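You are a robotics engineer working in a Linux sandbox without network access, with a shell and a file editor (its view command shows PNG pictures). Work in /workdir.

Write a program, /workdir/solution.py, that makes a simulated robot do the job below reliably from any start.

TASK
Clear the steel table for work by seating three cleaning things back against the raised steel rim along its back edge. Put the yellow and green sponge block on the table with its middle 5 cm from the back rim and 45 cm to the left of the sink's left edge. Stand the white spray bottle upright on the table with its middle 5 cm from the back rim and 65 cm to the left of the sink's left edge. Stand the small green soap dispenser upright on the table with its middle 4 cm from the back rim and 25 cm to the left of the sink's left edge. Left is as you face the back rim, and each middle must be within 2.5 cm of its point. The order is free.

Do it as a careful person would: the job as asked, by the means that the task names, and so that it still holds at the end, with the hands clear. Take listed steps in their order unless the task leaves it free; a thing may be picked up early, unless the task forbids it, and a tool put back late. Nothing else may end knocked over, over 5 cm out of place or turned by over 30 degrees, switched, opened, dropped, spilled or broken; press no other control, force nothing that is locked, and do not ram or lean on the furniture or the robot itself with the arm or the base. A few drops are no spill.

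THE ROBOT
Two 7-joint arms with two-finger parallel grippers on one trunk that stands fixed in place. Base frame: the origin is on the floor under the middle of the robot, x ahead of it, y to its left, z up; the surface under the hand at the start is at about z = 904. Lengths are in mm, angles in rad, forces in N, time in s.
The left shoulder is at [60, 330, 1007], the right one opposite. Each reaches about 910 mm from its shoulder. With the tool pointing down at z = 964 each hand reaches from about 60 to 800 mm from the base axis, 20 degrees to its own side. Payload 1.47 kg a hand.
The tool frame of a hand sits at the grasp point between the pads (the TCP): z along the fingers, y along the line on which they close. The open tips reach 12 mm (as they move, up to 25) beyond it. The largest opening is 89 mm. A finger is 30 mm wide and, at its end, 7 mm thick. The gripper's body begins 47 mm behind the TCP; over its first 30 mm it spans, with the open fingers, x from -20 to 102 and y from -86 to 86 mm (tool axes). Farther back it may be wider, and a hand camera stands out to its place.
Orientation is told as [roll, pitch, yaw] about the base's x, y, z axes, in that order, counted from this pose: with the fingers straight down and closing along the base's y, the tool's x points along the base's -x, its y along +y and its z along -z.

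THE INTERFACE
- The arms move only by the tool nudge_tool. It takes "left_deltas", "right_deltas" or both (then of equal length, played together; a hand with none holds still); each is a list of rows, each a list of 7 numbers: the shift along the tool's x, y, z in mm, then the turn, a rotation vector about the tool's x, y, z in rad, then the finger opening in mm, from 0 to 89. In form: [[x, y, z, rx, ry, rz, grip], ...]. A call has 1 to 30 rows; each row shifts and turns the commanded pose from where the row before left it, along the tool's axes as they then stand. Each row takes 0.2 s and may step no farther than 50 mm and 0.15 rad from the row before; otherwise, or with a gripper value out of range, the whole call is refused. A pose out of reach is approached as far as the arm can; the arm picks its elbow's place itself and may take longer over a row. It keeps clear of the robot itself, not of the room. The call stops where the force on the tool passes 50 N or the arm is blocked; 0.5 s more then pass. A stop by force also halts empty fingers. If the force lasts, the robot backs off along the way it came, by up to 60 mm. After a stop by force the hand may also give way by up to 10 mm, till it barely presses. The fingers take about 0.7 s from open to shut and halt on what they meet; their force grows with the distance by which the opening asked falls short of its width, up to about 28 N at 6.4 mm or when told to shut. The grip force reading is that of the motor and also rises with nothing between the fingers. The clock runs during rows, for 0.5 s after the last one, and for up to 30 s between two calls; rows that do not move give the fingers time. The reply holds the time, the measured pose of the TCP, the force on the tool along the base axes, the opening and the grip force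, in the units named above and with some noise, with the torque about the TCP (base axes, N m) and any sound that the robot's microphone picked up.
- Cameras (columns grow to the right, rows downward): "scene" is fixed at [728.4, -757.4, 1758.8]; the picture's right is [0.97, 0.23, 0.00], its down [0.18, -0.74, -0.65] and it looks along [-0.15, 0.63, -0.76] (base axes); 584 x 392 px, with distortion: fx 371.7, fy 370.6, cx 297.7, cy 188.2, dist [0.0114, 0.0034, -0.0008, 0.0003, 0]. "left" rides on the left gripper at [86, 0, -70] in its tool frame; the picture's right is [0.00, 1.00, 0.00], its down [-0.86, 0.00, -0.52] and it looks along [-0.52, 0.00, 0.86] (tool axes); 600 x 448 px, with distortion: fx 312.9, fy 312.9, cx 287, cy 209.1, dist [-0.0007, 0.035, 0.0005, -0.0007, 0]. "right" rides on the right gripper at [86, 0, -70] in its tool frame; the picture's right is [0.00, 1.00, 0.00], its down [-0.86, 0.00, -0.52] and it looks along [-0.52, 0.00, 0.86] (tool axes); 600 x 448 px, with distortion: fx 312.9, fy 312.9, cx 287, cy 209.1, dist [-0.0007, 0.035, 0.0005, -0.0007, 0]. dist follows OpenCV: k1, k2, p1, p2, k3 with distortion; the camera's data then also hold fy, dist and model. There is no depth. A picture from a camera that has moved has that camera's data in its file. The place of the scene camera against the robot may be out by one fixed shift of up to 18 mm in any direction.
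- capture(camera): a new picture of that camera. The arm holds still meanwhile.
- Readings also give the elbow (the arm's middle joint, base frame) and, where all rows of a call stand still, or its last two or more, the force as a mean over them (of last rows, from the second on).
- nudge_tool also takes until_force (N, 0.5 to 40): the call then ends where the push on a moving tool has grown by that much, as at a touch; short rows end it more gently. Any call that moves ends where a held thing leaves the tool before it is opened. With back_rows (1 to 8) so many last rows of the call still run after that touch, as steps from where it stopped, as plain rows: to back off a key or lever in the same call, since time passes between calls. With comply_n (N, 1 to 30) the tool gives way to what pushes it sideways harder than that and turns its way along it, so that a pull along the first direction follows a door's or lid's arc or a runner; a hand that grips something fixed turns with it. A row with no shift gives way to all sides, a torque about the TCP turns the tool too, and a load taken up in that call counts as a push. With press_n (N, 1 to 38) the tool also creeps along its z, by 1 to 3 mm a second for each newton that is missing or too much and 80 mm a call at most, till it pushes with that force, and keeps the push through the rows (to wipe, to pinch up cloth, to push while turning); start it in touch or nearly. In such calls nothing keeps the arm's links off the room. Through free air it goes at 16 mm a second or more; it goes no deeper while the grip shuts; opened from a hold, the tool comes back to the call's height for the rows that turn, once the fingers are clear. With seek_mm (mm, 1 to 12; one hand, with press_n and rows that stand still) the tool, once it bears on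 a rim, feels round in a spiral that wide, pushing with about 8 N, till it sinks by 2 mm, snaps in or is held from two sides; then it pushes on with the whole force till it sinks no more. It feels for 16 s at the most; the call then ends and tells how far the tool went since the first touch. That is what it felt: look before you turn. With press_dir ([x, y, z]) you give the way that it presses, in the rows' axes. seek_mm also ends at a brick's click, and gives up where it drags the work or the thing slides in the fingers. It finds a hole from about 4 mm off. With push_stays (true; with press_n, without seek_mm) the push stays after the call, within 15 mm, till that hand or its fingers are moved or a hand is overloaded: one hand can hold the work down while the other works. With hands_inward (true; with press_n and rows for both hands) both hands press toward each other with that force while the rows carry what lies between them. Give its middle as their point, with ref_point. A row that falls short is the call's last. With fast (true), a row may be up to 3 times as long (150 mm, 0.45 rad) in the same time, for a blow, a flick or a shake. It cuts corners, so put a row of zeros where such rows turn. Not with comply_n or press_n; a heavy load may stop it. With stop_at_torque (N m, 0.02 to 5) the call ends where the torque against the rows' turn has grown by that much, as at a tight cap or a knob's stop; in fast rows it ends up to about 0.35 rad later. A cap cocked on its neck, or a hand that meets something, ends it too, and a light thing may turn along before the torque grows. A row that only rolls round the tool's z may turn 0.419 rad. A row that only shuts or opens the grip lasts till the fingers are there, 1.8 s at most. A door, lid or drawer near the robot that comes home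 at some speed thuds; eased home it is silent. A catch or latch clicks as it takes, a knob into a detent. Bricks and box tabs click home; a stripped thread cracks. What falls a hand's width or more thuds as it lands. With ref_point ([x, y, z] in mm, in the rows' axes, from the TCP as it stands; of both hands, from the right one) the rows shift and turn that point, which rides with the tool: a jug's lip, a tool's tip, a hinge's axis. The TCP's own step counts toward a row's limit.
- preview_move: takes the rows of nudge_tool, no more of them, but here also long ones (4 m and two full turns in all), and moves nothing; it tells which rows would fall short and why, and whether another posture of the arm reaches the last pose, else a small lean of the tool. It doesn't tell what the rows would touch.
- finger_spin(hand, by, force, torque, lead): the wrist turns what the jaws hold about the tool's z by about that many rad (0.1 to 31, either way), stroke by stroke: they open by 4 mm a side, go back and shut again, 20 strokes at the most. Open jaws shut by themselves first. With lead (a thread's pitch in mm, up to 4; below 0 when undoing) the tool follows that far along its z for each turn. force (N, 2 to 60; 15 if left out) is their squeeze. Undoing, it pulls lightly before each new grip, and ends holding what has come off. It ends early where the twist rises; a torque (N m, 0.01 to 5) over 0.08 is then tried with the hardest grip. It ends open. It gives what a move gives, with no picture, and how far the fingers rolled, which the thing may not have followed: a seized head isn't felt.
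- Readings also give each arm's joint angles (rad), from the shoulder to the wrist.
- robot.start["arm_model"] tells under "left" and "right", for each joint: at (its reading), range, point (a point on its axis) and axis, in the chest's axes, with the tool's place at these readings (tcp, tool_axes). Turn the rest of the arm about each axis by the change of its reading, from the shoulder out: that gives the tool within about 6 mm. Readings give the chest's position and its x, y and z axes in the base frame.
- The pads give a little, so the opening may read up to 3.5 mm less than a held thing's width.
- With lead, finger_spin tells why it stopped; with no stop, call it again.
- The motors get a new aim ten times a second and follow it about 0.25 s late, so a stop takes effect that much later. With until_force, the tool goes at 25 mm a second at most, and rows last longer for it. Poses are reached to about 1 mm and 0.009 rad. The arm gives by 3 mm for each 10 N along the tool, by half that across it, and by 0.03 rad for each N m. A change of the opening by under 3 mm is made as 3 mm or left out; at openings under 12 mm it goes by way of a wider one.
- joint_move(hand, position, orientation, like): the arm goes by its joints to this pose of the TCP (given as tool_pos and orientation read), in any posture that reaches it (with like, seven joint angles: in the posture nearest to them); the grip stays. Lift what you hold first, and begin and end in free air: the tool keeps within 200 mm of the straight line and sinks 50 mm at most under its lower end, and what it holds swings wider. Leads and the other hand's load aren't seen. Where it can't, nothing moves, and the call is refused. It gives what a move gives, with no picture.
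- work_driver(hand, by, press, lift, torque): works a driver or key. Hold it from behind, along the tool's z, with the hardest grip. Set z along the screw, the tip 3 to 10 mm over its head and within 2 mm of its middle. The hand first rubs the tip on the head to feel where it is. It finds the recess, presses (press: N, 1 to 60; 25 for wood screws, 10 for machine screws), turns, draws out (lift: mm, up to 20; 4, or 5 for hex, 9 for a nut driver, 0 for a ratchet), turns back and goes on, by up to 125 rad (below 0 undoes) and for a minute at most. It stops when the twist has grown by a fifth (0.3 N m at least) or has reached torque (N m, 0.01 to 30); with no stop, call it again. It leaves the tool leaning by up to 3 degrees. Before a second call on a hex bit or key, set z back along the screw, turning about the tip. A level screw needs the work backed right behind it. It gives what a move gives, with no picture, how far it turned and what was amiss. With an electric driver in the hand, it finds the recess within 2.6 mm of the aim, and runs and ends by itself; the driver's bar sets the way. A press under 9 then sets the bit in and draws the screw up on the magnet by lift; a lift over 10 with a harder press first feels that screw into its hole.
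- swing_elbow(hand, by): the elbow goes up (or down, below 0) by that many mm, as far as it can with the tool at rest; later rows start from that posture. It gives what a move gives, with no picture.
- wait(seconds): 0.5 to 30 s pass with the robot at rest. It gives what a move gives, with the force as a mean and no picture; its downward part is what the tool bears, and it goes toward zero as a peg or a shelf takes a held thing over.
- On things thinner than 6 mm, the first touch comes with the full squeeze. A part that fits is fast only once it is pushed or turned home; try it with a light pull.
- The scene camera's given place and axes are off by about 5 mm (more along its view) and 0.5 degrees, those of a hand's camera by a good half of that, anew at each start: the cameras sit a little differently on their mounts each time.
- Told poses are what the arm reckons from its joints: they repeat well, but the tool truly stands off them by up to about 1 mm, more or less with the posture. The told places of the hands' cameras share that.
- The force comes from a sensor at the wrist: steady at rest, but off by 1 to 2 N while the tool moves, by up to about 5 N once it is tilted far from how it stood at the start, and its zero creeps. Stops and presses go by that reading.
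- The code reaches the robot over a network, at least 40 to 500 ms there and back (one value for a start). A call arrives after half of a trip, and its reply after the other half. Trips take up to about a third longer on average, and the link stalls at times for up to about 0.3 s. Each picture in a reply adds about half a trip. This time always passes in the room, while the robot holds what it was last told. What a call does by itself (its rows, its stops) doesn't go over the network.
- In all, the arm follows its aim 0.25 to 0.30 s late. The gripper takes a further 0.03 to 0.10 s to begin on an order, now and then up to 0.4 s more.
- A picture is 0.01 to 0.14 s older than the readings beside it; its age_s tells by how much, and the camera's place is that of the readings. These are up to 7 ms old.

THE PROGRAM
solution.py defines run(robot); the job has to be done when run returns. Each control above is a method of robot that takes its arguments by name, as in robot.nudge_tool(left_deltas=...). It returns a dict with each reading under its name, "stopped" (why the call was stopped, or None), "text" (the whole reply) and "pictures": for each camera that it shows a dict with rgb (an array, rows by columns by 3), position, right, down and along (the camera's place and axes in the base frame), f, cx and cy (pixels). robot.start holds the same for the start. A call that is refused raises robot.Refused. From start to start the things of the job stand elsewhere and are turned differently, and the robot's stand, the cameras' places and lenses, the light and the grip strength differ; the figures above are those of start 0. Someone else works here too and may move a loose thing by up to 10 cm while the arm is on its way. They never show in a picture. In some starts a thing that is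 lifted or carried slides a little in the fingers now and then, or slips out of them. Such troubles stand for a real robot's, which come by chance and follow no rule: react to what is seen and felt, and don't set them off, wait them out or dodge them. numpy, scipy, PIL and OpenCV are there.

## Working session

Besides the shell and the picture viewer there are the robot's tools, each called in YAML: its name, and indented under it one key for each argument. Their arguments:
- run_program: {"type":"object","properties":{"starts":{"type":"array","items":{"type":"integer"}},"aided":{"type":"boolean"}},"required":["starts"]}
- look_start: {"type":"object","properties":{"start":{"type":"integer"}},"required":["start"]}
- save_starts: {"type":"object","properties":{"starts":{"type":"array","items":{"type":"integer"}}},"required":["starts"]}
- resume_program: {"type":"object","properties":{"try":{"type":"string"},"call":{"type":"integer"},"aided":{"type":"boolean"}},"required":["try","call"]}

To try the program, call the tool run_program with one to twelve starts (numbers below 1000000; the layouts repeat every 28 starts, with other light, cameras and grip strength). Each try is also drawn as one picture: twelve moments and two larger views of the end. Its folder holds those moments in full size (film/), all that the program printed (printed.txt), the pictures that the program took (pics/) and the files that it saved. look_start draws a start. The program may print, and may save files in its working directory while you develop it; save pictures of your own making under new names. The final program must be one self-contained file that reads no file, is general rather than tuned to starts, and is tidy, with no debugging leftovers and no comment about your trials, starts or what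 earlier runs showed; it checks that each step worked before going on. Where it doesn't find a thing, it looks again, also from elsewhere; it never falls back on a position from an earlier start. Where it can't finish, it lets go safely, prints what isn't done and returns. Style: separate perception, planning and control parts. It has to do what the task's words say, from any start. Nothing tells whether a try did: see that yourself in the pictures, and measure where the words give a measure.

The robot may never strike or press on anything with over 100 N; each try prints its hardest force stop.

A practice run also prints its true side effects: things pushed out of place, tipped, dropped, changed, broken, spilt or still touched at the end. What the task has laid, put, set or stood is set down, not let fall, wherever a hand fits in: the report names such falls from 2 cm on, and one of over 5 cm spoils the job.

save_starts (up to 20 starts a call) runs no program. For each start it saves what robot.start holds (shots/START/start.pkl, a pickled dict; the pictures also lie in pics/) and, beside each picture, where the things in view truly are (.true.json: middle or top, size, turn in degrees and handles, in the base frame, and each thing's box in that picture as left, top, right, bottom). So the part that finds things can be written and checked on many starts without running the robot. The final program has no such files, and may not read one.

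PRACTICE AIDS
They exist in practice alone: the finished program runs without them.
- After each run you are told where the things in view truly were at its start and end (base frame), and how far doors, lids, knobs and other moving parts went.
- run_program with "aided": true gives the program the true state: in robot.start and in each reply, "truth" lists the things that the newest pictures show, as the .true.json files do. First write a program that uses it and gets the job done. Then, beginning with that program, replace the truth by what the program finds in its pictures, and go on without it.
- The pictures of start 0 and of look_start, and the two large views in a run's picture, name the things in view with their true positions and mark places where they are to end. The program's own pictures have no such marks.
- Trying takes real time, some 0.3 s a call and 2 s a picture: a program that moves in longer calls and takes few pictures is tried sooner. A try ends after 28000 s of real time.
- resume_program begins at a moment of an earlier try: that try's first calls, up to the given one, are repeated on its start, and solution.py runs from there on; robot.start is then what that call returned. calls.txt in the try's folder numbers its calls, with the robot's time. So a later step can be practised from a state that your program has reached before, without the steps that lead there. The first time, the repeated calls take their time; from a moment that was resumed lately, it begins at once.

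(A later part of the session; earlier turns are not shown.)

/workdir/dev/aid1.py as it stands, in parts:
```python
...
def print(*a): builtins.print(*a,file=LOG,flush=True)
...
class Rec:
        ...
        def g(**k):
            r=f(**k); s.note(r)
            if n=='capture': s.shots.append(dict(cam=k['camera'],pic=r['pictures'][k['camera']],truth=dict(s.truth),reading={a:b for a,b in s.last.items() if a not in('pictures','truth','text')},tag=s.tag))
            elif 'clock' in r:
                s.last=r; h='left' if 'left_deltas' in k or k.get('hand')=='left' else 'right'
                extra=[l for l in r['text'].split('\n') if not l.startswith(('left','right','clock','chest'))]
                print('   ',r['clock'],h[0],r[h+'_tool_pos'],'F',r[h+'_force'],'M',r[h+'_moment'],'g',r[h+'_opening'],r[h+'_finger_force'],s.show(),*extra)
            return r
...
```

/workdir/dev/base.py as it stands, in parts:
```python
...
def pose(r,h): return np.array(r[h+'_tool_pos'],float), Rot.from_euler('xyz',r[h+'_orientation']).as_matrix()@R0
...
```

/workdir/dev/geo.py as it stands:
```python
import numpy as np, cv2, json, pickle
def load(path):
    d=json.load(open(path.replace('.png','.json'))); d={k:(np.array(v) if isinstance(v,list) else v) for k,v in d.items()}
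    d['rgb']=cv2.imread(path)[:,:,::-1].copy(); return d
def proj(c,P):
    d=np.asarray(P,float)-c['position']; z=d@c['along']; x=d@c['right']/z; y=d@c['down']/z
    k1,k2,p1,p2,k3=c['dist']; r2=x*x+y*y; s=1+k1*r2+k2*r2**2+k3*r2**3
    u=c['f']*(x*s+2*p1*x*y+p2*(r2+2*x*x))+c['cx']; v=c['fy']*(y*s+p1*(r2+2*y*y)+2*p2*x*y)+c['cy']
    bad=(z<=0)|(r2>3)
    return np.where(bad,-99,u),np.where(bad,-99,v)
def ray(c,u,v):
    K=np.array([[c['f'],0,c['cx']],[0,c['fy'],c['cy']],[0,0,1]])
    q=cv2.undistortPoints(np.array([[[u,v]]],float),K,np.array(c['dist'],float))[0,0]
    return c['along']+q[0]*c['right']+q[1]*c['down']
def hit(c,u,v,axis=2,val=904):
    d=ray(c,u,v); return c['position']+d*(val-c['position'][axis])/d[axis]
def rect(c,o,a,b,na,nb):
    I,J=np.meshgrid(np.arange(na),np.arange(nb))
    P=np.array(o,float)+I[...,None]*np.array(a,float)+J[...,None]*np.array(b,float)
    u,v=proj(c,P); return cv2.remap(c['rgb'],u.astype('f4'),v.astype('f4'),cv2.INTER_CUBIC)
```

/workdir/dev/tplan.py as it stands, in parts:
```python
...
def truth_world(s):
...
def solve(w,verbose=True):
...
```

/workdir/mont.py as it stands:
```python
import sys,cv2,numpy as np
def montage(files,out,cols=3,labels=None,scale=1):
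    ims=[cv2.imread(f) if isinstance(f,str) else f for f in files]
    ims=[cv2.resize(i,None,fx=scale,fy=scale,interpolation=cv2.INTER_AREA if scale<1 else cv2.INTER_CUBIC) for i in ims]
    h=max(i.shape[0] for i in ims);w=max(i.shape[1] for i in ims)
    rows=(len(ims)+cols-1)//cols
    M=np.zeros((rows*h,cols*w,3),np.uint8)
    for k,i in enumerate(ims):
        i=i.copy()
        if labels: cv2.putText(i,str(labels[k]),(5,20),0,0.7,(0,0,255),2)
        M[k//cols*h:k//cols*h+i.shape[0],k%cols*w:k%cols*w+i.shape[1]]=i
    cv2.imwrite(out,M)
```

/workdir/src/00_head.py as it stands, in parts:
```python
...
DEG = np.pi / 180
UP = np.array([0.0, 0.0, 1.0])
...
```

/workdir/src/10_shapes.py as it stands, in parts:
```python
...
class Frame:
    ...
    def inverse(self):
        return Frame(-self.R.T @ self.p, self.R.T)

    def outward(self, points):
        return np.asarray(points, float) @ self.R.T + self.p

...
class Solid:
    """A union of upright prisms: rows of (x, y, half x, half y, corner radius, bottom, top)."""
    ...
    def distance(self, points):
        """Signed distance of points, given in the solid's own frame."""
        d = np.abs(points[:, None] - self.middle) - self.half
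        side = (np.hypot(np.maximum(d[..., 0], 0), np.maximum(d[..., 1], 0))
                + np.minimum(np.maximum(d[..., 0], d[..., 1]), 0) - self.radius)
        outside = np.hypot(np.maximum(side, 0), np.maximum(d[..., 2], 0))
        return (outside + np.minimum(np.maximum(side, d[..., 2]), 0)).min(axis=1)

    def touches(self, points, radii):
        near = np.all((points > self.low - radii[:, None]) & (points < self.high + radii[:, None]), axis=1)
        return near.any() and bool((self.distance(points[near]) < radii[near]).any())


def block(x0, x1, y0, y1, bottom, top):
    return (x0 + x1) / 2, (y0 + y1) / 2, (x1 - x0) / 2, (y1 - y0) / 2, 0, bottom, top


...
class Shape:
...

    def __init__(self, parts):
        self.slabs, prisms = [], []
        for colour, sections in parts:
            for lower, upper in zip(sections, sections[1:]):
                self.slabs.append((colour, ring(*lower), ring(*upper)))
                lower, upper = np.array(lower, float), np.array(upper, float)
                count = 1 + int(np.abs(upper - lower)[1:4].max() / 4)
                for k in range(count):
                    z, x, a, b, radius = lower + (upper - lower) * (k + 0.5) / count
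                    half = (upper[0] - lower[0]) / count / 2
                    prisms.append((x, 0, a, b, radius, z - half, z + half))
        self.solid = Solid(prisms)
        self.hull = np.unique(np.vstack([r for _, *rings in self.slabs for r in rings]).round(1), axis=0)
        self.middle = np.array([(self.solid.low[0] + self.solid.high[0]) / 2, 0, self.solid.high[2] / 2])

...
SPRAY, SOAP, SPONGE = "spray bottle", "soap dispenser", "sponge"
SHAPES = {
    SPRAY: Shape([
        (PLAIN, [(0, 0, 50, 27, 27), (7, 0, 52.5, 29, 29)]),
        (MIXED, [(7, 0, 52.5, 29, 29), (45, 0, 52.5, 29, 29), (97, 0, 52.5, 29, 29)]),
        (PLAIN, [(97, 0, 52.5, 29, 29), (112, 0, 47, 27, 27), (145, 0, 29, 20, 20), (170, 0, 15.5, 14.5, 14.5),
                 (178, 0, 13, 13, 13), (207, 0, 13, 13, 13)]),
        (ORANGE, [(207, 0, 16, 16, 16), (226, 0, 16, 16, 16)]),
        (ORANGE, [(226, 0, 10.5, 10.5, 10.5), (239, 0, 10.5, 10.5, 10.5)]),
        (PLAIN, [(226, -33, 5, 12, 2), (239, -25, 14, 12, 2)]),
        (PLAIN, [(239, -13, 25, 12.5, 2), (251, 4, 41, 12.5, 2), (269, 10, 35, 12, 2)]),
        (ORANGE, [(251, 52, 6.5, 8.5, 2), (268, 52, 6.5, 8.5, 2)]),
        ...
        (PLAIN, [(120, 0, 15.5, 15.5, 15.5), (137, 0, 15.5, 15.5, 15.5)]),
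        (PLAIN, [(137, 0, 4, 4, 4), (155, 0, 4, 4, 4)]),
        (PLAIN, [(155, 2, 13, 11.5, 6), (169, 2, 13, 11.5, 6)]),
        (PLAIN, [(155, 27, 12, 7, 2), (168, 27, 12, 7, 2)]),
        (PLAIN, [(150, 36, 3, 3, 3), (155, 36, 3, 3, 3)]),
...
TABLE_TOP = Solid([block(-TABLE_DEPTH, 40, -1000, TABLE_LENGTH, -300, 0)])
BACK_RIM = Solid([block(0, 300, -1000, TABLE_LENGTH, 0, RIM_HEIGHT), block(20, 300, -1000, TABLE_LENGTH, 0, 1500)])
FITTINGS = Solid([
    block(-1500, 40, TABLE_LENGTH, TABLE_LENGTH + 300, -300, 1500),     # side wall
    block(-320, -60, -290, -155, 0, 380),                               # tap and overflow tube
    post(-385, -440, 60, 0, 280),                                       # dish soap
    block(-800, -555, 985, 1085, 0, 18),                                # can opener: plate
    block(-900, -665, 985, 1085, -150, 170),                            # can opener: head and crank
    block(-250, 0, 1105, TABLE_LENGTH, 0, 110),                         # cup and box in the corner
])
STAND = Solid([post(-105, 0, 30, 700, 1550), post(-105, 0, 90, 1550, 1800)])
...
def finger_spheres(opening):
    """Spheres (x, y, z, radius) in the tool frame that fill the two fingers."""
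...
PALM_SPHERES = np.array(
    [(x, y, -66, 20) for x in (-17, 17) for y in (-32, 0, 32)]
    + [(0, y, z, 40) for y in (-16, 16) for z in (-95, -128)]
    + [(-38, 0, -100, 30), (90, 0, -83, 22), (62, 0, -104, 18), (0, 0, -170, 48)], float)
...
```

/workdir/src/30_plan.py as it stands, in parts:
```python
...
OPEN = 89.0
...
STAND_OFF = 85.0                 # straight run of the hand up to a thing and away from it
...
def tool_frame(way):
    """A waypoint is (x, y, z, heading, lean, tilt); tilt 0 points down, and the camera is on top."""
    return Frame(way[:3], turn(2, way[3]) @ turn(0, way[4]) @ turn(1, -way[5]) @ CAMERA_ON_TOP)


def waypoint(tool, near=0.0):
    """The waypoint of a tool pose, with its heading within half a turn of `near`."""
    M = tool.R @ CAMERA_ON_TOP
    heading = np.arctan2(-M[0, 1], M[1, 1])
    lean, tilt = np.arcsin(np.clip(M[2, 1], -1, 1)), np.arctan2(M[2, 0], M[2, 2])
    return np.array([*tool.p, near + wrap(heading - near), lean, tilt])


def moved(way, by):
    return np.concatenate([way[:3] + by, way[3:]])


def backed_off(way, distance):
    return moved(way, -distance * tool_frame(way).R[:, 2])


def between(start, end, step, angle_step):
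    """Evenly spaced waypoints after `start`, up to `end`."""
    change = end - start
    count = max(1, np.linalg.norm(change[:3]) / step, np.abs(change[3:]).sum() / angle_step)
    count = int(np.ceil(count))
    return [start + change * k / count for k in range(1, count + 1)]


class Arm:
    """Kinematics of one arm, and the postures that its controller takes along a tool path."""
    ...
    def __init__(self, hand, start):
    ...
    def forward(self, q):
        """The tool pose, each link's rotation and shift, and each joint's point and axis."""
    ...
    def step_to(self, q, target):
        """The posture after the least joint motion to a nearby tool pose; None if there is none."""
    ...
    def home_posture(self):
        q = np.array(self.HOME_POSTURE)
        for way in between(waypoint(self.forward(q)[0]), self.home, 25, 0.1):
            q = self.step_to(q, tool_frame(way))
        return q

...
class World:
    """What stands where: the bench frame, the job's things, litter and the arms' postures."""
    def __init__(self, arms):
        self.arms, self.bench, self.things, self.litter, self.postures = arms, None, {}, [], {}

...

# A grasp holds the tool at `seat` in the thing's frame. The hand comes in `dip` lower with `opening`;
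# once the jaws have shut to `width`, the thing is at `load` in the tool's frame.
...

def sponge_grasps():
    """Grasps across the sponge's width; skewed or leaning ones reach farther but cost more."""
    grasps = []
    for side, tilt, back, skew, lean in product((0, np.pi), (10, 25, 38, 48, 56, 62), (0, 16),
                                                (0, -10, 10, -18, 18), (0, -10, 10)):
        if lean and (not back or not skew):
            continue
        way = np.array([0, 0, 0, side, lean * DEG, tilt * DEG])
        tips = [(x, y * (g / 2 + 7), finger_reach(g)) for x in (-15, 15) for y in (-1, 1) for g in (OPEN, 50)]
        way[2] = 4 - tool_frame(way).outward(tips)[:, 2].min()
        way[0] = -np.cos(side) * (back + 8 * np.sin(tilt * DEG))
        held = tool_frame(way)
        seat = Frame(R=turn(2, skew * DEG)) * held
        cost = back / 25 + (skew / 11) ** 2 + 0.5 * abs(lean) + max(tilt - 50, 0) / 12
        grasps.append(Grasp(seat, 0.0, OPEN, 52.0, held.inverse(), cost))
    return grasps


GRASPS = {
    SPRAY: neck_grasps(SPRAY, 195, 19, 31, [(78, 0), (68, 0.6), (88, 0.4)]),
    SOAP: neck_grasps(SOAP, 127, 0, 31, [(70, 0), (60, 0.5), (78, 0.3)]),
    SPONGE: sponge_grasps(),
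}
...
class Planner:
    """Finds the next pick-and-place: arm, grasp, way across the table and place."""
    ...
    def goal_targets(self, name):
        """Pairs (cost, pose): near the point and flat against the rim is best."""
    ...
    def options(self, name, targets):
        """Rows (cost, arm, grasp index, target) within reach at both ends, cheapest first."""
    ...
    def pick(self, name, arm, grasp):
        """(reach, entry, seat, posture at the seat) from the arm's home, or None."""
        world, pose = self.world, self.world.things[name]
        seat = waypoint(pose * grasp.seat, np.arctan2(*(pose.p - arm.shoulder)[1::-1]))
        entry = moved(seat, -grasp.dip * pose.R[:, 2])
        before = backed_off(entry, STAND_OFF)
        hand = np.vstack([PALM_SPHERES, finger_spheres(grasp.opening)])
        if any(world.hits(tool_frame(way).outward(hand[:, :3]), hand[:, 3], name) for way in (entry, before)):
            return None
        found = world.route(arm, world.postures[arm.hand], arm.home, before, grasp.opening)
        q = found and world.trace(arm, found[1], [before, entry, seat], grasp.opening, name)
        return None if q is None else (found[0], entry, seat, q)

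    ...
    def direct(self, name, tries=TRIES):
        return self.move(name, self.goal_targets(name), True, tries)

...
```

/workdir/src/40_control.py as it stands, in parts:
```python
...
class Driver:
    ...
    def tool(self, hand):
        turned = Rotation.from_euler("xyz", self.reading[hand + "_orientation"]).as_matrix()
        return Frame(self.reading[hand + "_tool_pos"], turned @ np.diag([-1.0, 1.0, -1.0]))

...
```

```bash
cd /workdir && python3 - <<'E'
s=open('src/30_plan.py').read()
a=s.index("# A grasp holds the tool at `seat`"); b=s.index("def sponge_grasps")
s=s[:a]+'''# A grasp holds the tool at `seat` in the thing's frame. The hand comes in with `opening`;
# once the jaws have shut to `width`, the thing is at `load` in the tool's frame.
Grasp = namedtuple("Grasp", "seat opening width load cost")


def keeps_off(solid, tool, opening, margin, run=0.0):
    """Whether the hand keeps off a solid on a straight run up to `tool` (in the solid's frame)."""
    hand = np.vstack([PALM_SPHERES, finger_spheres(opening)])
    backs = np.arange(0, run + 1, 6.0)
    points = np.vstack([tool.outward(hand[:, :3] - back * UP) for back in backs])
    return not solid.touches(points, np.tile(hand[:, 3], len(backs)) + margin)


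def neck_grasps(name, height, tilts):
    """Grasps from the side on a bottle's neck and collar, clear of its trigger or pump."""
    shape, grasps = SHAPES[name], []
    for heading, (tilt, cost) in product(np.arange(-170, 181, 10) * DEG, tilts):
        seat = tool_frame(backed_off(np.array([0, 0, height, heading, 0, tilt * DEG]), 11))
        if keeps_off(shape.solid, seat, 66, 4, STAND_OFF) and all(keeps_off(shape.head, seat, g, 4) for g in (31, 43, 55)):
            grasps.append(Grasp(seat, 66.0, 31.0, seat.inverse(), cost))
    return grasps


'''+s[b:]
s=s.replace("Grasp(seat, 0.0, OPEN, 52.0,","Grasp(seat, OPEN, 46.0,")
s=s.replace("neck_grasps(SPRAY, 195, 19, 31, [(78, 0), (68, 0.6), (88, 0.4)])","neck_grasps(SPRAY, 195, [(80, 0), (70, 0.5), (90, 0.4), (60, 1.5)])")
s=s.replace("neck_grasps(SOAP, 127, 0, 31, [(70, 0), (60, 0.5), (78, 0.3)])","neck_grasps(SOAP, 127, [(70, 0), (60, 0.4), (78, 0.3), (50, 1.0)])")
s=s.replace("        entry = moved(seat, -grasp.dip * pose.R[:, 2])\n","        entry = seat\n")
open('src/30_plan.py','w').write(s)
s=open('src/10_shapes.py').read()
s=s.replace("def __init__(self, parts):\n        self.slabs, prisms = [], []\n        for colour, sections in parts:","def __init__(self, body, head=()):\n        self.slabs, prisms, head_prisms = [], [], []\n        for index, (colour, sections) in enumerate([*body, *head]):")
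s=s.replace("""                    prisms.append((x, 0, a, b, radius, z - half, z + half))
        self.solid = Solid(prisms)
""","""                    (prisms if index < len(body) else head_prisms).append((x, 0, a, b, radius, z - half, z + half))
        self.solid, self.head = Solid(prisms + head_prisms), Solid(head_prisms) if head else None
""")
s=s.replace("(239, 0, 10.5, 10.5, 10.5)]),\n","(239, 0, 10.5, 10.5, 10.5)]),\n    ], [\n")
s=s.replace("(155, 0, 4, 4, 4)]),\n","(155, 0, 4, 4, 4)]),\n    ], [\n")
open('src/10_shapes.py','w').write(s)
E
cat > dev/tg.py <<'E'
exec(''.join(open(f'src/{n}.py').read() for n in ('00_head','10_shapes','30_plan')))
for n in (SPRAY,SOAP):
    W=np.degrees([waypoint(g.seat)[3:] for g in GRASPS[n]]).round()
    for t in np.unique(W[:,2]): print(n,t,W[(W[:,2]==t)&(W[:,0]>=0),0])
import pickle
d=pickle.load(open('shots/0/start.pkl','rb')); a=Arm('left',d); print(a.limits,a.wrist_back,a.wrist_aside,a.span,a.shoulder,a.home_posture())
E
OMP_NUM_THREADS=1 python3 dev/tg.py
```

```text
spray bottle 70.0 [ 0. 10. 20. 30. 40. 50.]
spray bottle 80.0 [ 0. 10. 20. 30. 40. 50. 60.]
spray bottle 90.0 [ 0. 10. 20. 30. 40. 50. 60.]
soap dispenser 50.0 [ 0. 10. 20. 30. 40. 50. 60. 70. 80.]
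soap dispenser 60.0 [ 0. 10. 20. 30. 40. 50. 60. 70. 80.]
soap dispenser 70.0 [  0.  10.  20.  30.  40.  50.  60.  70.  80.  90. 170.]
soap dispenser 78.0 [  0.  10.  20.  30.  40.  50.  60.  70.  80.  90. 100. 110. 140. 150.
 160. 170.]
[[-3.05433  3.05433]
 [-2.02458  2.05949]
 [-3.05433  3.05433]
 [-0.05236  3.15905]
 [-3.05433  3.05433]
 [-1.65806  3.10669]
 [-3.05433  3.05433]] 246.71575000062919 76.01451051595267 648.7942602441938 [  59.966  329.988 1006.9  ] [-1.70858945e-02 -6.57954679e-01  7.50134336e-02  1.64852599e+00
 -9.26851526e-04  1.31290835e+00  6.27292101e-02]
```

```bash
cd /workdir && cat > dev/diag.py <<'E'
import sys,collections
src=open('dev/tplan.py').read().split("if __name__")[0]; exec(src)
why=['']
def follow(self,q,tools):
    low = np.minimum(self.limits[:, 0] + self.LIMIT_MARGIN, q - 0.02); high = np.maximum(self.limits[:, 1] - self.LIMIT_MARGIN, q + 0.02); P=[]
    for tool in tools:
        after=self.step_to(q,tool)
        if after is None: why[0]='reach'; return None
        b=(after<low)|(after>high)
        if b.any(): why[0]='limit%d'%(np.argmax(b)+1); return None
        if np.abs(after-q).max()>0.6: why[0]='jerk%d'%(np.argmax(np.abs(after-q))+1); return None
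        q=after; P.append(q)
    return P
Arm.follow=follow
names={id(TABLE_TOP):'table',id(BACK_RIM):'rim',id(FITTINGS):'fit',id(STAND):'stand',**{id(SHAPES[n].solid):n[:5] for n in SHAPES}}
t0=Solid.touches
def touches(self,p,r):
    x=t0(self,p,r)
    if x: why[0]='hit '+names.get(id(self),'litter')+' r%d'%r[np.argmin(self.distance(p)-r)]
    return x
Solid.touches=touches
a0=World.arm_is_clear
def aic(self,*a,**k):
    w=why[0]; why[0]='self/other'; x=a0(self,*a,**k)
    if x: why[0]=w
    return x
World.arm_is_clear=aic
p0=Planner.pick;c0=Planner.carry
def pick(self,name,arm,g):
    x=p0(self,name,arm,g)
    if x is None: print('     pick',name[:5],arm.hand[0],np.degrees(waypoint(self.world.things[name]*g.seat)[3:]).round(),why[0])
    return x
def carry(self,name,arm,q,seat,place,*a):
    x=c0(self,name,arm,q,seat,place,*a)
    if x is None: print('     carry',name[:5],arm.hand[0],np.degrees(seat[3:]).round(),place[:2].round(),np.degrees(place[3]).round(),why[0])
    return x
Planner.pick=pick;Planner.carry=carry
w=truth_world(int(sys.argv[1])); print(w.bench.p,{n:t.p for n,t in w.things.items()})
if len(sys.argv)>2:
    n=[k for k in SHAPES if k.startswith(sys.argv[2])][0]; p=Planner(w); print(len(p.options(n,p.goal_targets(n)))); print(p.direct(n,25) is not None)
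else: solve(w)
E
export OMP_NUM_THREADS=1; timeout 200 python3 dev/diag.py 10 spray; timeout 200 python3 dev/diag.py 2 sponge;  timeout 200 python3 dev/diag.py 2 soap
```

```text
[ 930. -540.  904.] {'spray bottle': array([404., 162., 904.]), 'soap dispenser': array([ 835., -356.,  904.]), 'sponge': array([478., -80., 904.])}
446
     pick spray l [40.  0. 80.] hit fit r77
     pick spray l [30.  0. 80.] hit fit r77
     pick spray l [40.  0. 90.] hit fit r77
     pick spray l [50.  0. 80.] hit fit r77
     pick spray l [50.  0. 90.] hit fit r77
     pick spray l [40.  0. 70.] hit fit r77
     pick spray l [30.  0. 90.] hit fit r77
     pick spray l [50.  0. 70.] hit fit r77
     pick spray l [60.  0. 80.] hit fit r77
     pick spray l [60.  0. 90.] hit fit r77
     pick spray l [-90.   0.  80.] hit fit r77
     pick spray l [60.  0. 70.] hit fit r77
     pick spray l [-90.   0.  90.] hit fit r77
     pick spray l [70.  0. 80.] hit fit r77
     pick spray l [70.  0. 90.] hit fit r77
     pick spray l [70.  0. 70.] hit fit r77
     pick spray l [80.  0. 80.] hit fit r77
     pick spray l [80.  0. 90.] hit fit r77
     pick spray l [90.  0. 80.] hit fit r77
     pick spray l [90.  0. 90.] hit fit r77
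     pick spray l [80.  0. 70.] hit fit r77
     pick spray l [100.   0.  80.] hit fit r77
     pick spray l [90.  0. 70.] hit fit r77
     pick spray l [100.   0.  90.] hit fit r77
     pick spray l [100.   0.  70.] hit fit r77
False
[ 930. -340.  904.] {'spray bottle': array([640., 237., 904.]), 'soap dispenser': array([497.,  32., 904.]), 'sponge': array([ 783., -123.,  904.])}
98
     pick spong l [-72.   0.  62.] hit spray r60
     pick spong l [-72.   0.  56.] hit spray r60
     pick spong l [-72.   0.  62.] hit spray r60
     pick spong l [-72.   0.  56.] hit spray r60
     pick spong l [-80.  10.  56.] hit spray r60
     pick spong l [-80.  10.  62.] hit spray r60
     pick spong l [-72.  10.  56.] hit spray r56
     pick spong l [-72.  10.  62.] hit spray r60
     carry spong l [-72.  10.  48.] [854. 110.] -0.0 hit spray r54
     carry spong l [-72.  10.  48.] [851. 114.] -10.0 hit spray r54
     pick spong l [-72. -10.  62.] hit spray r60
False
[ 930. -340.  904.] {'spray bottle': array([640., 237., 904.]), 'soap dispenser': array([497.,  32., 904.]), 'sponge': array([ 783., -123.,  904.])}
618
     carry soap  r [10.  0. 70.] [880. -92.] 10.0 hit spong r18
     pick soap  r [ 0.  0. 70.] hit stand r70
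     carry soap  r [20.  0. 70.] [880. -94.] 20.0 limit3
     pick soap  r [ 0.  0. 78.] hit stand r70
     pick soap  r [10.  0. 78.] hit stand r75
     carry soap  r [30.  0. 70.] [881. -95.] 30.0 hit spong r18
     carry soap  r [10.  0. 70.] [880. -94.] 20.0 limit3
     carry soap  r [20.  0. 78.] [880. -94.] 20.0 hit spong r18
     pick soap  r [-10.   0.  78.] hit stand r70
     carry soap  r [20.  0. 70.] [879. -92.] 10.0 hit spong r18
     carry soap  r [30.  0. 78.] [881. -95.] 30.0 hit spong r18
     carry soap  r [30.  0. 70.] [880. -94.] 20.0 hit spong r18
     carry soap  r [40.  0. 70.] [882. -97.] 40.0 reach
     carry soap  r [40.  0. 70.] [880. -95.] 30.0 reach
     carry soap  r [40.  0. 78.] [882. -97.] 40.0 reach
     carry soap  r [20.  0. 60.] [881. -93.] 20.0 limit3
     carry soap  r [10.  0. 60.] [881. -92.] 10.0 hit spong r18
     carry soap  r [20.  0. 78.] [879. -92.] 10.0 hit spong r18
     pick soap  r [-20.   0.  78.] hit stand r70
     carry soap  r [30.  0. 78.] [879. -94.] 20.0 hit spong r18
     carry soap  r [40.  0. 78.] [880. -95.] 30.0 hit spong r18
     carry soap  r [50.  0. 70.] [882. -97.] 40.0 hit spong r18
     carry soap  r [30.  0. 60.] [882. -95.] 30.0 jerk1
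     carry soap  r [50.  0. 78.] [881. -97.] 40.0 hit spong r18
     carry soap  r [10.  0. 60.] [880. -93.] 20.0 limit3
False
```

```bash
cd /workdir && python3 - <<'E'
import json,collections
acc=collections.defaultdict(set)
for s in range(28):
    t={}
    for c in ['scene','left','right']:
        for x in json.load(open(f'shots/{s}/pics/000_{c}.true.json'))['things']: t[x['name']]=x
    T=t['steel table top']['top']
    for n,x in t.items():
        if n.split()[0] in('spray','soap','sponge','red','steel'): continue
        c=x.get('centre') or x.get('top'); acc[n].add((round(c[0]-T[0]-340),round(c[1]-T[1]+470),round(c[2]-904),str(x.get('size'))))
for n,v in acc.items(): print(n,sorted(v)[:4])
E
python3 - <<'E'
import cv2,sys
sys.path.insert(0,'/workdir')
from mont import montage
montage(['/workdir/shots/%d/pics/000_scene.png'%n for n in (10,2,22,5)],'/workdir/v/a.png',2,scale=1.5)
E
```

```text
dish soap bottle [(-385, -440, 125, '[103.0, 59.0, 250.0]')]
tap spout [(-198, -224, 296, 'None')]
tap lever [(-183, -215, 99, 'None')]
tap temperature knob [(-172, -263, 99, 'None')]
sink overflow tube [(-103, -203, 67, '[69.0, 69.0, 135.0]')]
```

View /workdir/v/a.png

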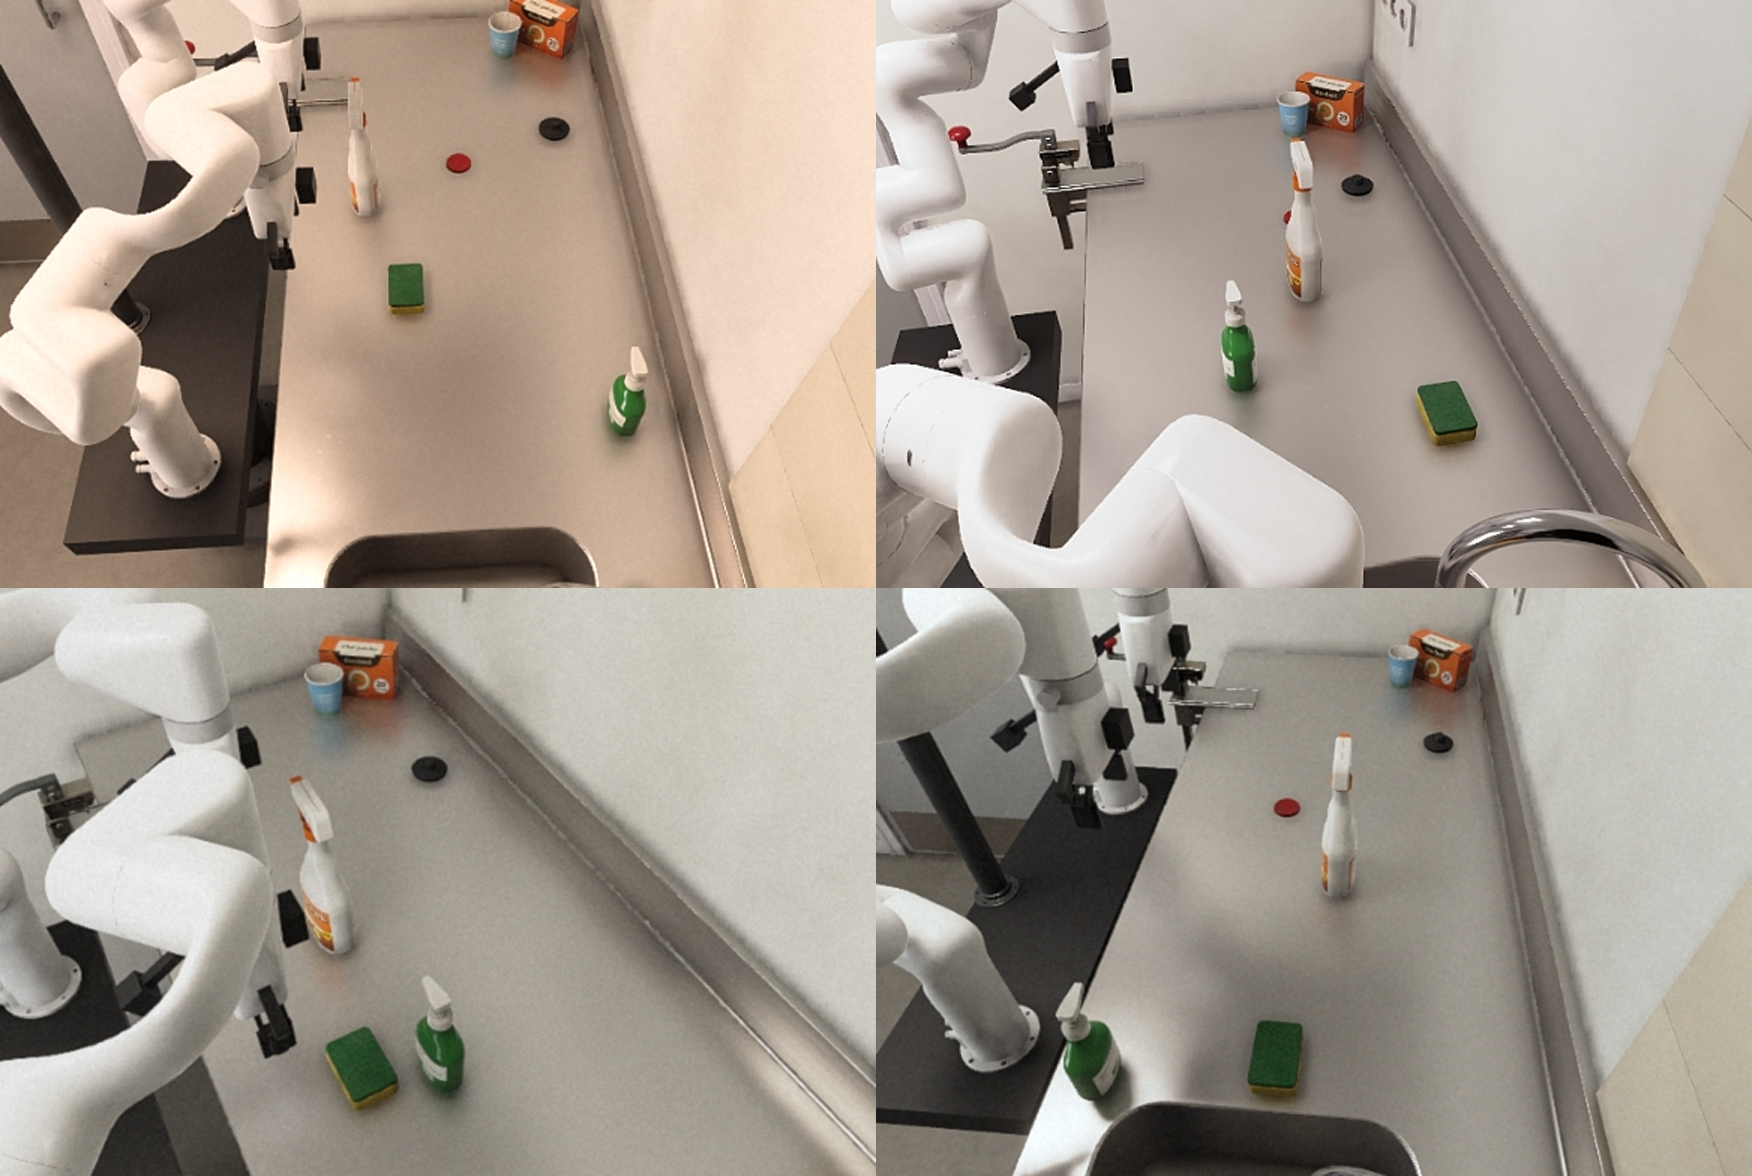

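```bash
cd /workdir && cat > dev/m7.py <<'E'
import sys; sys.path[:0]=['.','dev']
from geo import *; from mont import montage
import json
ims=[];lab=[]
for s in range(28):
    t={}
    for c in ['scene','left','right']:
        for x in json.load(open(f'shots/{s}/pics/000_{c}.true.json'))['things']: t[x['name']]=x
    T=t['steel table top']['top']; O=np.array([T[0]+340,T[1]-470,904])
    c=load(f'shots/{s}/pics/000_scene.png')
    im=rect(c,O+(-1000,1030,300),(1.25,0,0),(0,0,-1.25),400,340)[:,:,::-1].copy()
    for x in range(-1000,-500,100): cv2.line(im,(int((x+1000)/1.25),0),(int((x+1000)/1.25),339),(255,255,0),1)
    for z in range(-100,300,100): cv2.line(im,(0,int((300-z)/1.25)),(399,int((300-z)/1.25)),(255,255,0),1)
    if s in (0,1,2,3,6,9,14,19,20,13,25,12): ims.append(im); lab.append('%d %s'%(s,(np.array(c['position'])-O).round()))
montage(ims,'v/a.png',4,lab)
E
python3 dev/m7.py; grep -rh -o '"name": "can opener[^}]*' runs/*/pics/*.json shots/*/pics/*.json 2>/dev/null | head -3; python3 - <<'E'
import pickle,glob
for f in glob.glob('/workdir/runs/01*/shots.pkl'):
    st,sh=pickle.load(open(f,'rb')); t=sh[-1]['truth']; T=t['steel table top']['top']
    for n,x in t.items():
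        if 'opener' in n or 'wheel' in n or 'tea' in n or 'cup' in n: c=x.get('centre') or x.get('top'); print(f[14:25],n,c[0]-T[0]-340,c[1]-T[1]+470,c[2]-904,{k:v for k,v in x.items() if k not in('name','centre','box')})
E
```

```text
011_start3/ paper cup -204.0 1151.0 43.0 {'size': [71.0, 71.0, 85.0], 'yaw': -60.0, 'tilt': 0, 'foot_top_z': [904.0, 989.0]}
011_start3/ can opener head -735.0 1033.0 13.0 {'handles': [[92.0, 693.0, 982.0]], 'moves': 'slides', 'axis': [0.0, 0.0, 1.0], 'now': -0.0, 'shut_open': [0.0, 100.0]}
011_start3/ can opener crank -827.0 1033.0 113.0 {'handles': [[-74.0, 693.0, 1040.0]], 'moves': 'turns', 'axis': [0.0, 0.0, -1.0], 'pivot': [94.0, 693.0, 1000.0], 'now': 0.0, 'shut_open': [0.0, 360.0]}
011_start3/ tea box lid -113.0 1184.0 103.0 {'handles': [[702.0, 815.0, 1008.0]], 'moves': 'turns', 'axis': [-0.79, 0.62, 0.0], 'pivot': [737.0, 869.0, 1005.0], 'now': 2.9, 'shut_open': [0.0, 105.0]}
011_start6/ can opener head -735.0 1033.0 13.0 {'handles': [[92.0, 793.0, 982.0]], 'moves': 'slides', 'axis': [0.0, 0.0, 1.0], 'now': -0.0, 'shut_open': [0.0, 100.0]}
011_start6/ can opener crank -827.0 1033.0 113.0 {'handles': [[-74.0, 793.0, 1040.0]], 'moves': 'turns', 'axis': [0.0, 0.0, -1.0], 'pivot': [94.0, 793.0, 1000.0], 'now': 0.0, 'shut_open': [0.0, 360.0]}
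011_start7/ paper cup -204.0 1151.0 43.0 {'size': [71.0, 71.0, 85.0], 'yaw': -60.0, 'tilt': 0, 'foot_top_z': [904.0, 989.0]}
011_start1/ silver drive wheel -709.0 1033.0 49.0 {'moves': 'turns', 'axis': [0.0, 0.0, -1.0], 'pivot': [121.0, 593.0, 958.0], 'now': 0.0, 'shut_open': [0.0, 360.0]}
011_start1/ can opener crank -827.0 1033.0 113.0 {'handles': [[-74.0, 593.0, 1040.0]], 'moves': 'turns', 'axis': [0.0, 0.0, -1.0], 'pivot': [94.0, 593.0, 1000.0], 'now': 0.0, 'shut_open': [0.0, 360.0]}
011_start1/ can opener head -735.0 1033.0 13.0 {'handles': [[92.0, 593.0, 982.0]], 'moves': 'slides', 'axis': [0.0, 0.0, 1.0], 'now': -0.0, 'shut_open': [0.0, 100.0]}
```

View /workdir/v/a.png

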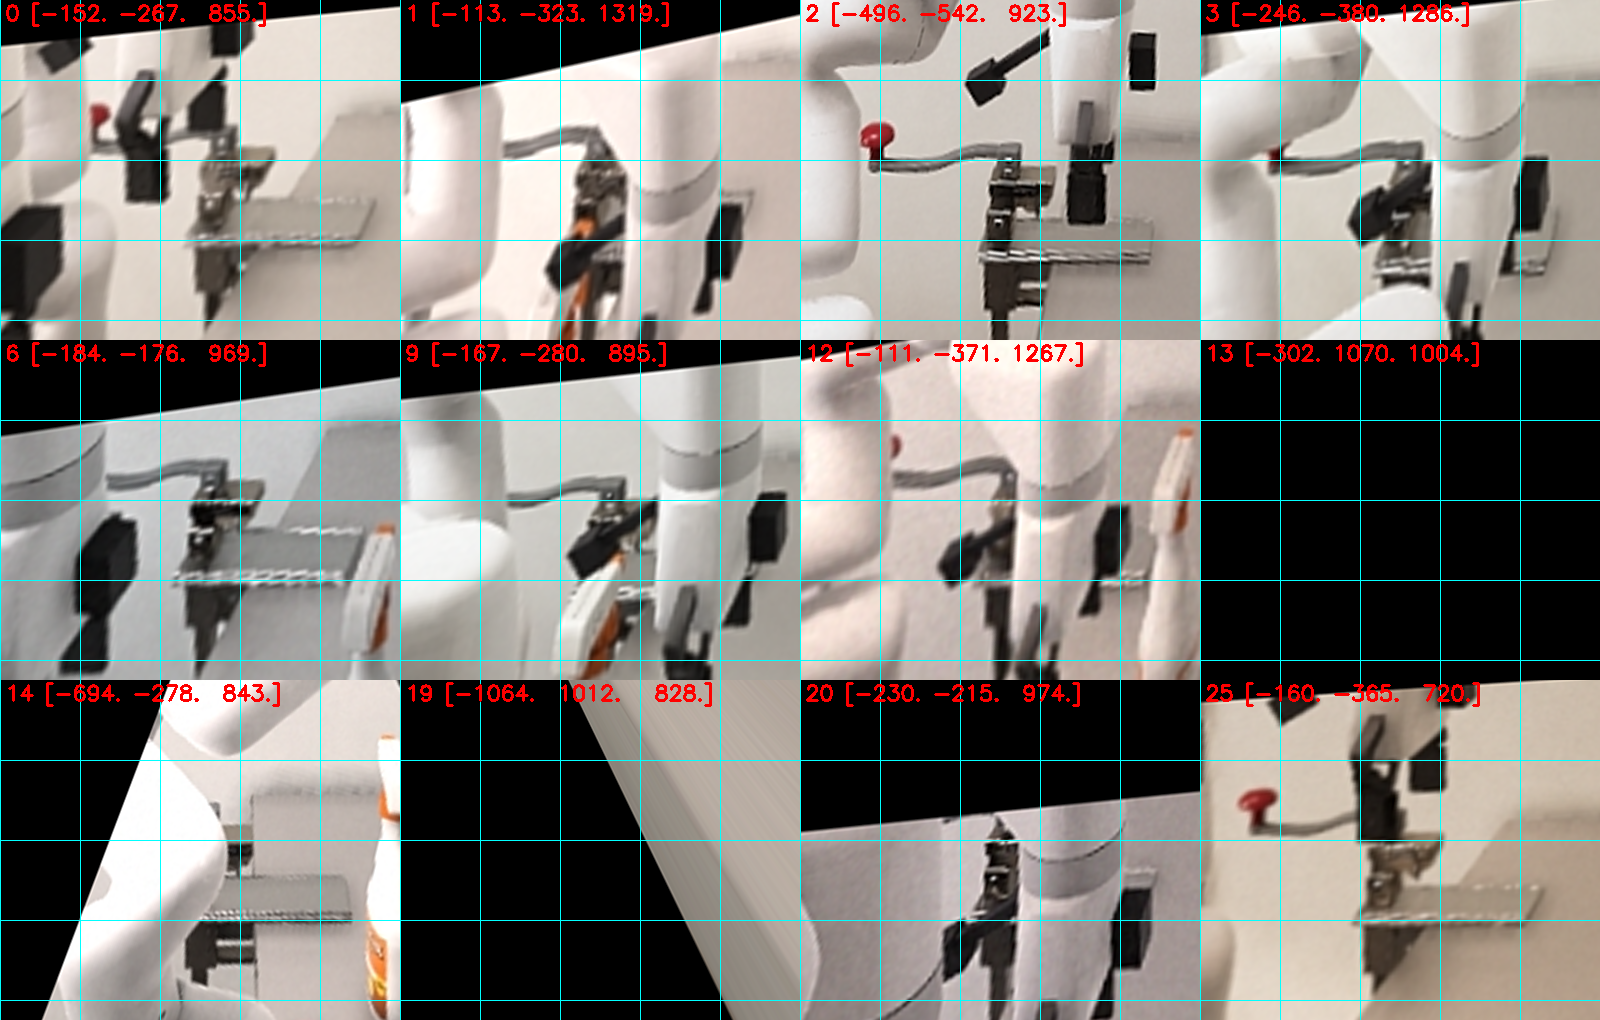

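```bash
cd /workdir && python3 - <<'E'
s=open('src/10_shapes.py').read()
a=s.index("    block(-800, -555"); b=s.index("    block(-250, 0, 1105")
s=s[:a]+'''    block(-775, -555, 990, 1080, -60, 18),                              # can opener: plate
    block(-768, -675, 1008, 1058, -150, 115),                           # can opener: head
    block(-925, -725, 1013, 1053, 85, 152),                             # can opener: crank
'''+s[b:]
open('src/10_shapes.py','w').write(s)
E
cat > dev/d2.py <<'E'
import sys
src=open('dev/tplan.py').read().split("if __name__")[0]; exec(src)
w=truth_world(2); a=w.arms['right']; q=w.postures['right']
P=[a.home,np.array([410,0,1244,20*DEG,0,70*DEG]),np.array([410,0,1060,20*DEG,0,70*DEG]),np.array([487,29,1035,20*DEG,0,70*DEG]),np.array([870,-98,1050,20*DEG,0,70*DEG])]
for s,e in zip(P,P[1:]):
    for k,way in enumerate(between(s,e,22,0.1)):
        q=a.step_to(q,tool_frame(way))
        if q is None: print('x'); sys.exit()
        if k%3==0: print(way[:3].round(),q,a.forward(q)[3][3].round())
E
python3 dev/d2.py
```

```text
[ 401. -278. 1403.] [-0.01 -0.7   0.1   1.73  0.01  1.25  0.08] [ -88. -323. 1265.]
[ 402. -223. 1372.] [ 0.02 -0.8   0.19  1.94  0.03  1.06  0.13] [-113. -324. 1249.]
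[ 404. -167. 1340.] [ 0.05 -0.85  0.28  2.11  0.06  0.87  0.18] [-128. -324. 1238.]
[ 406. -111. 1308.] [ 0.06 -0.87  0.39  2.24  0.08  0.66  0.24] [-133. -323. 1234.]
[ 408.  -56. 1276.] [ 0.06 -0.85  0.52  2.34  0.09  0.45  0.31] [-130. -315. 1235.]
[ 410.    0. 1244.] [-0.01 -0.8   0.68  2.4   0.09  0.23  0.4 ] [-121. -296. 1241.]
[ 410.    0. 1224.] [-0.01 -0.8   0.71  2.45  0.1   0.18  0.42] [-123. -293. 1239.]
[ 410.    0. 1162.] [-0.06 -0.81  0.81  2.59  0.11  0.02  0.48] [-125. -281. 1235.]
[ 410.    0. 1101.] [-0.15 -0.8   0.98  2.71  0.13 -0.16  0.56] [-121. -259. 1232.]
[ 429.    7. 1054.] [-0.38 -0.74  1.21  2.71  0.14 -0.33  0.63] [ -94. -216. 1235.]
[ 487.   29. 1035.] [-0.78 -0.67  1.5   2.55  0.1  -0.43  0.65] [ -30. -168. 1240.]
[ 507.   22. 1036.] [-0.88 -0.63  1.54  2.51  0.06 -0.46  0.63] [  -9. -165. 1245.]
[ 568.    2. 1038.] [-1.21 -0.54  1.71  2.39 -0.06 -0.52  0.61] [  53. -165. 1255.]
[ 628.  -18. 1041.] [-1.58 -0.51  1.93  2.23 -0.21 -0.53  0.65] [ 110. -172. 1254.]
[ 689.  -38. 1043.] [-1.94 -0.53  2.16  2.04 -0.39 -0.52  0.74] [ 163. -183. 1244.]
[ 749.  -58. 1045.] [-2.28 -0.6   2.39  1.79 -0.59 -0.48  0.87] [ 215. -204. 1227.]
[ 810.  -78. 1048.] [-2.64 -0.69  2.7   1.47 -0.84 -0.37  1.  ] [ 267. -242. 1202.]
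[ 870.  -98. 1050.] [-3.14 -0.89  3.43  1.11 -1.12 -0.08  0.85] [ 319. -315. 1152.]
```

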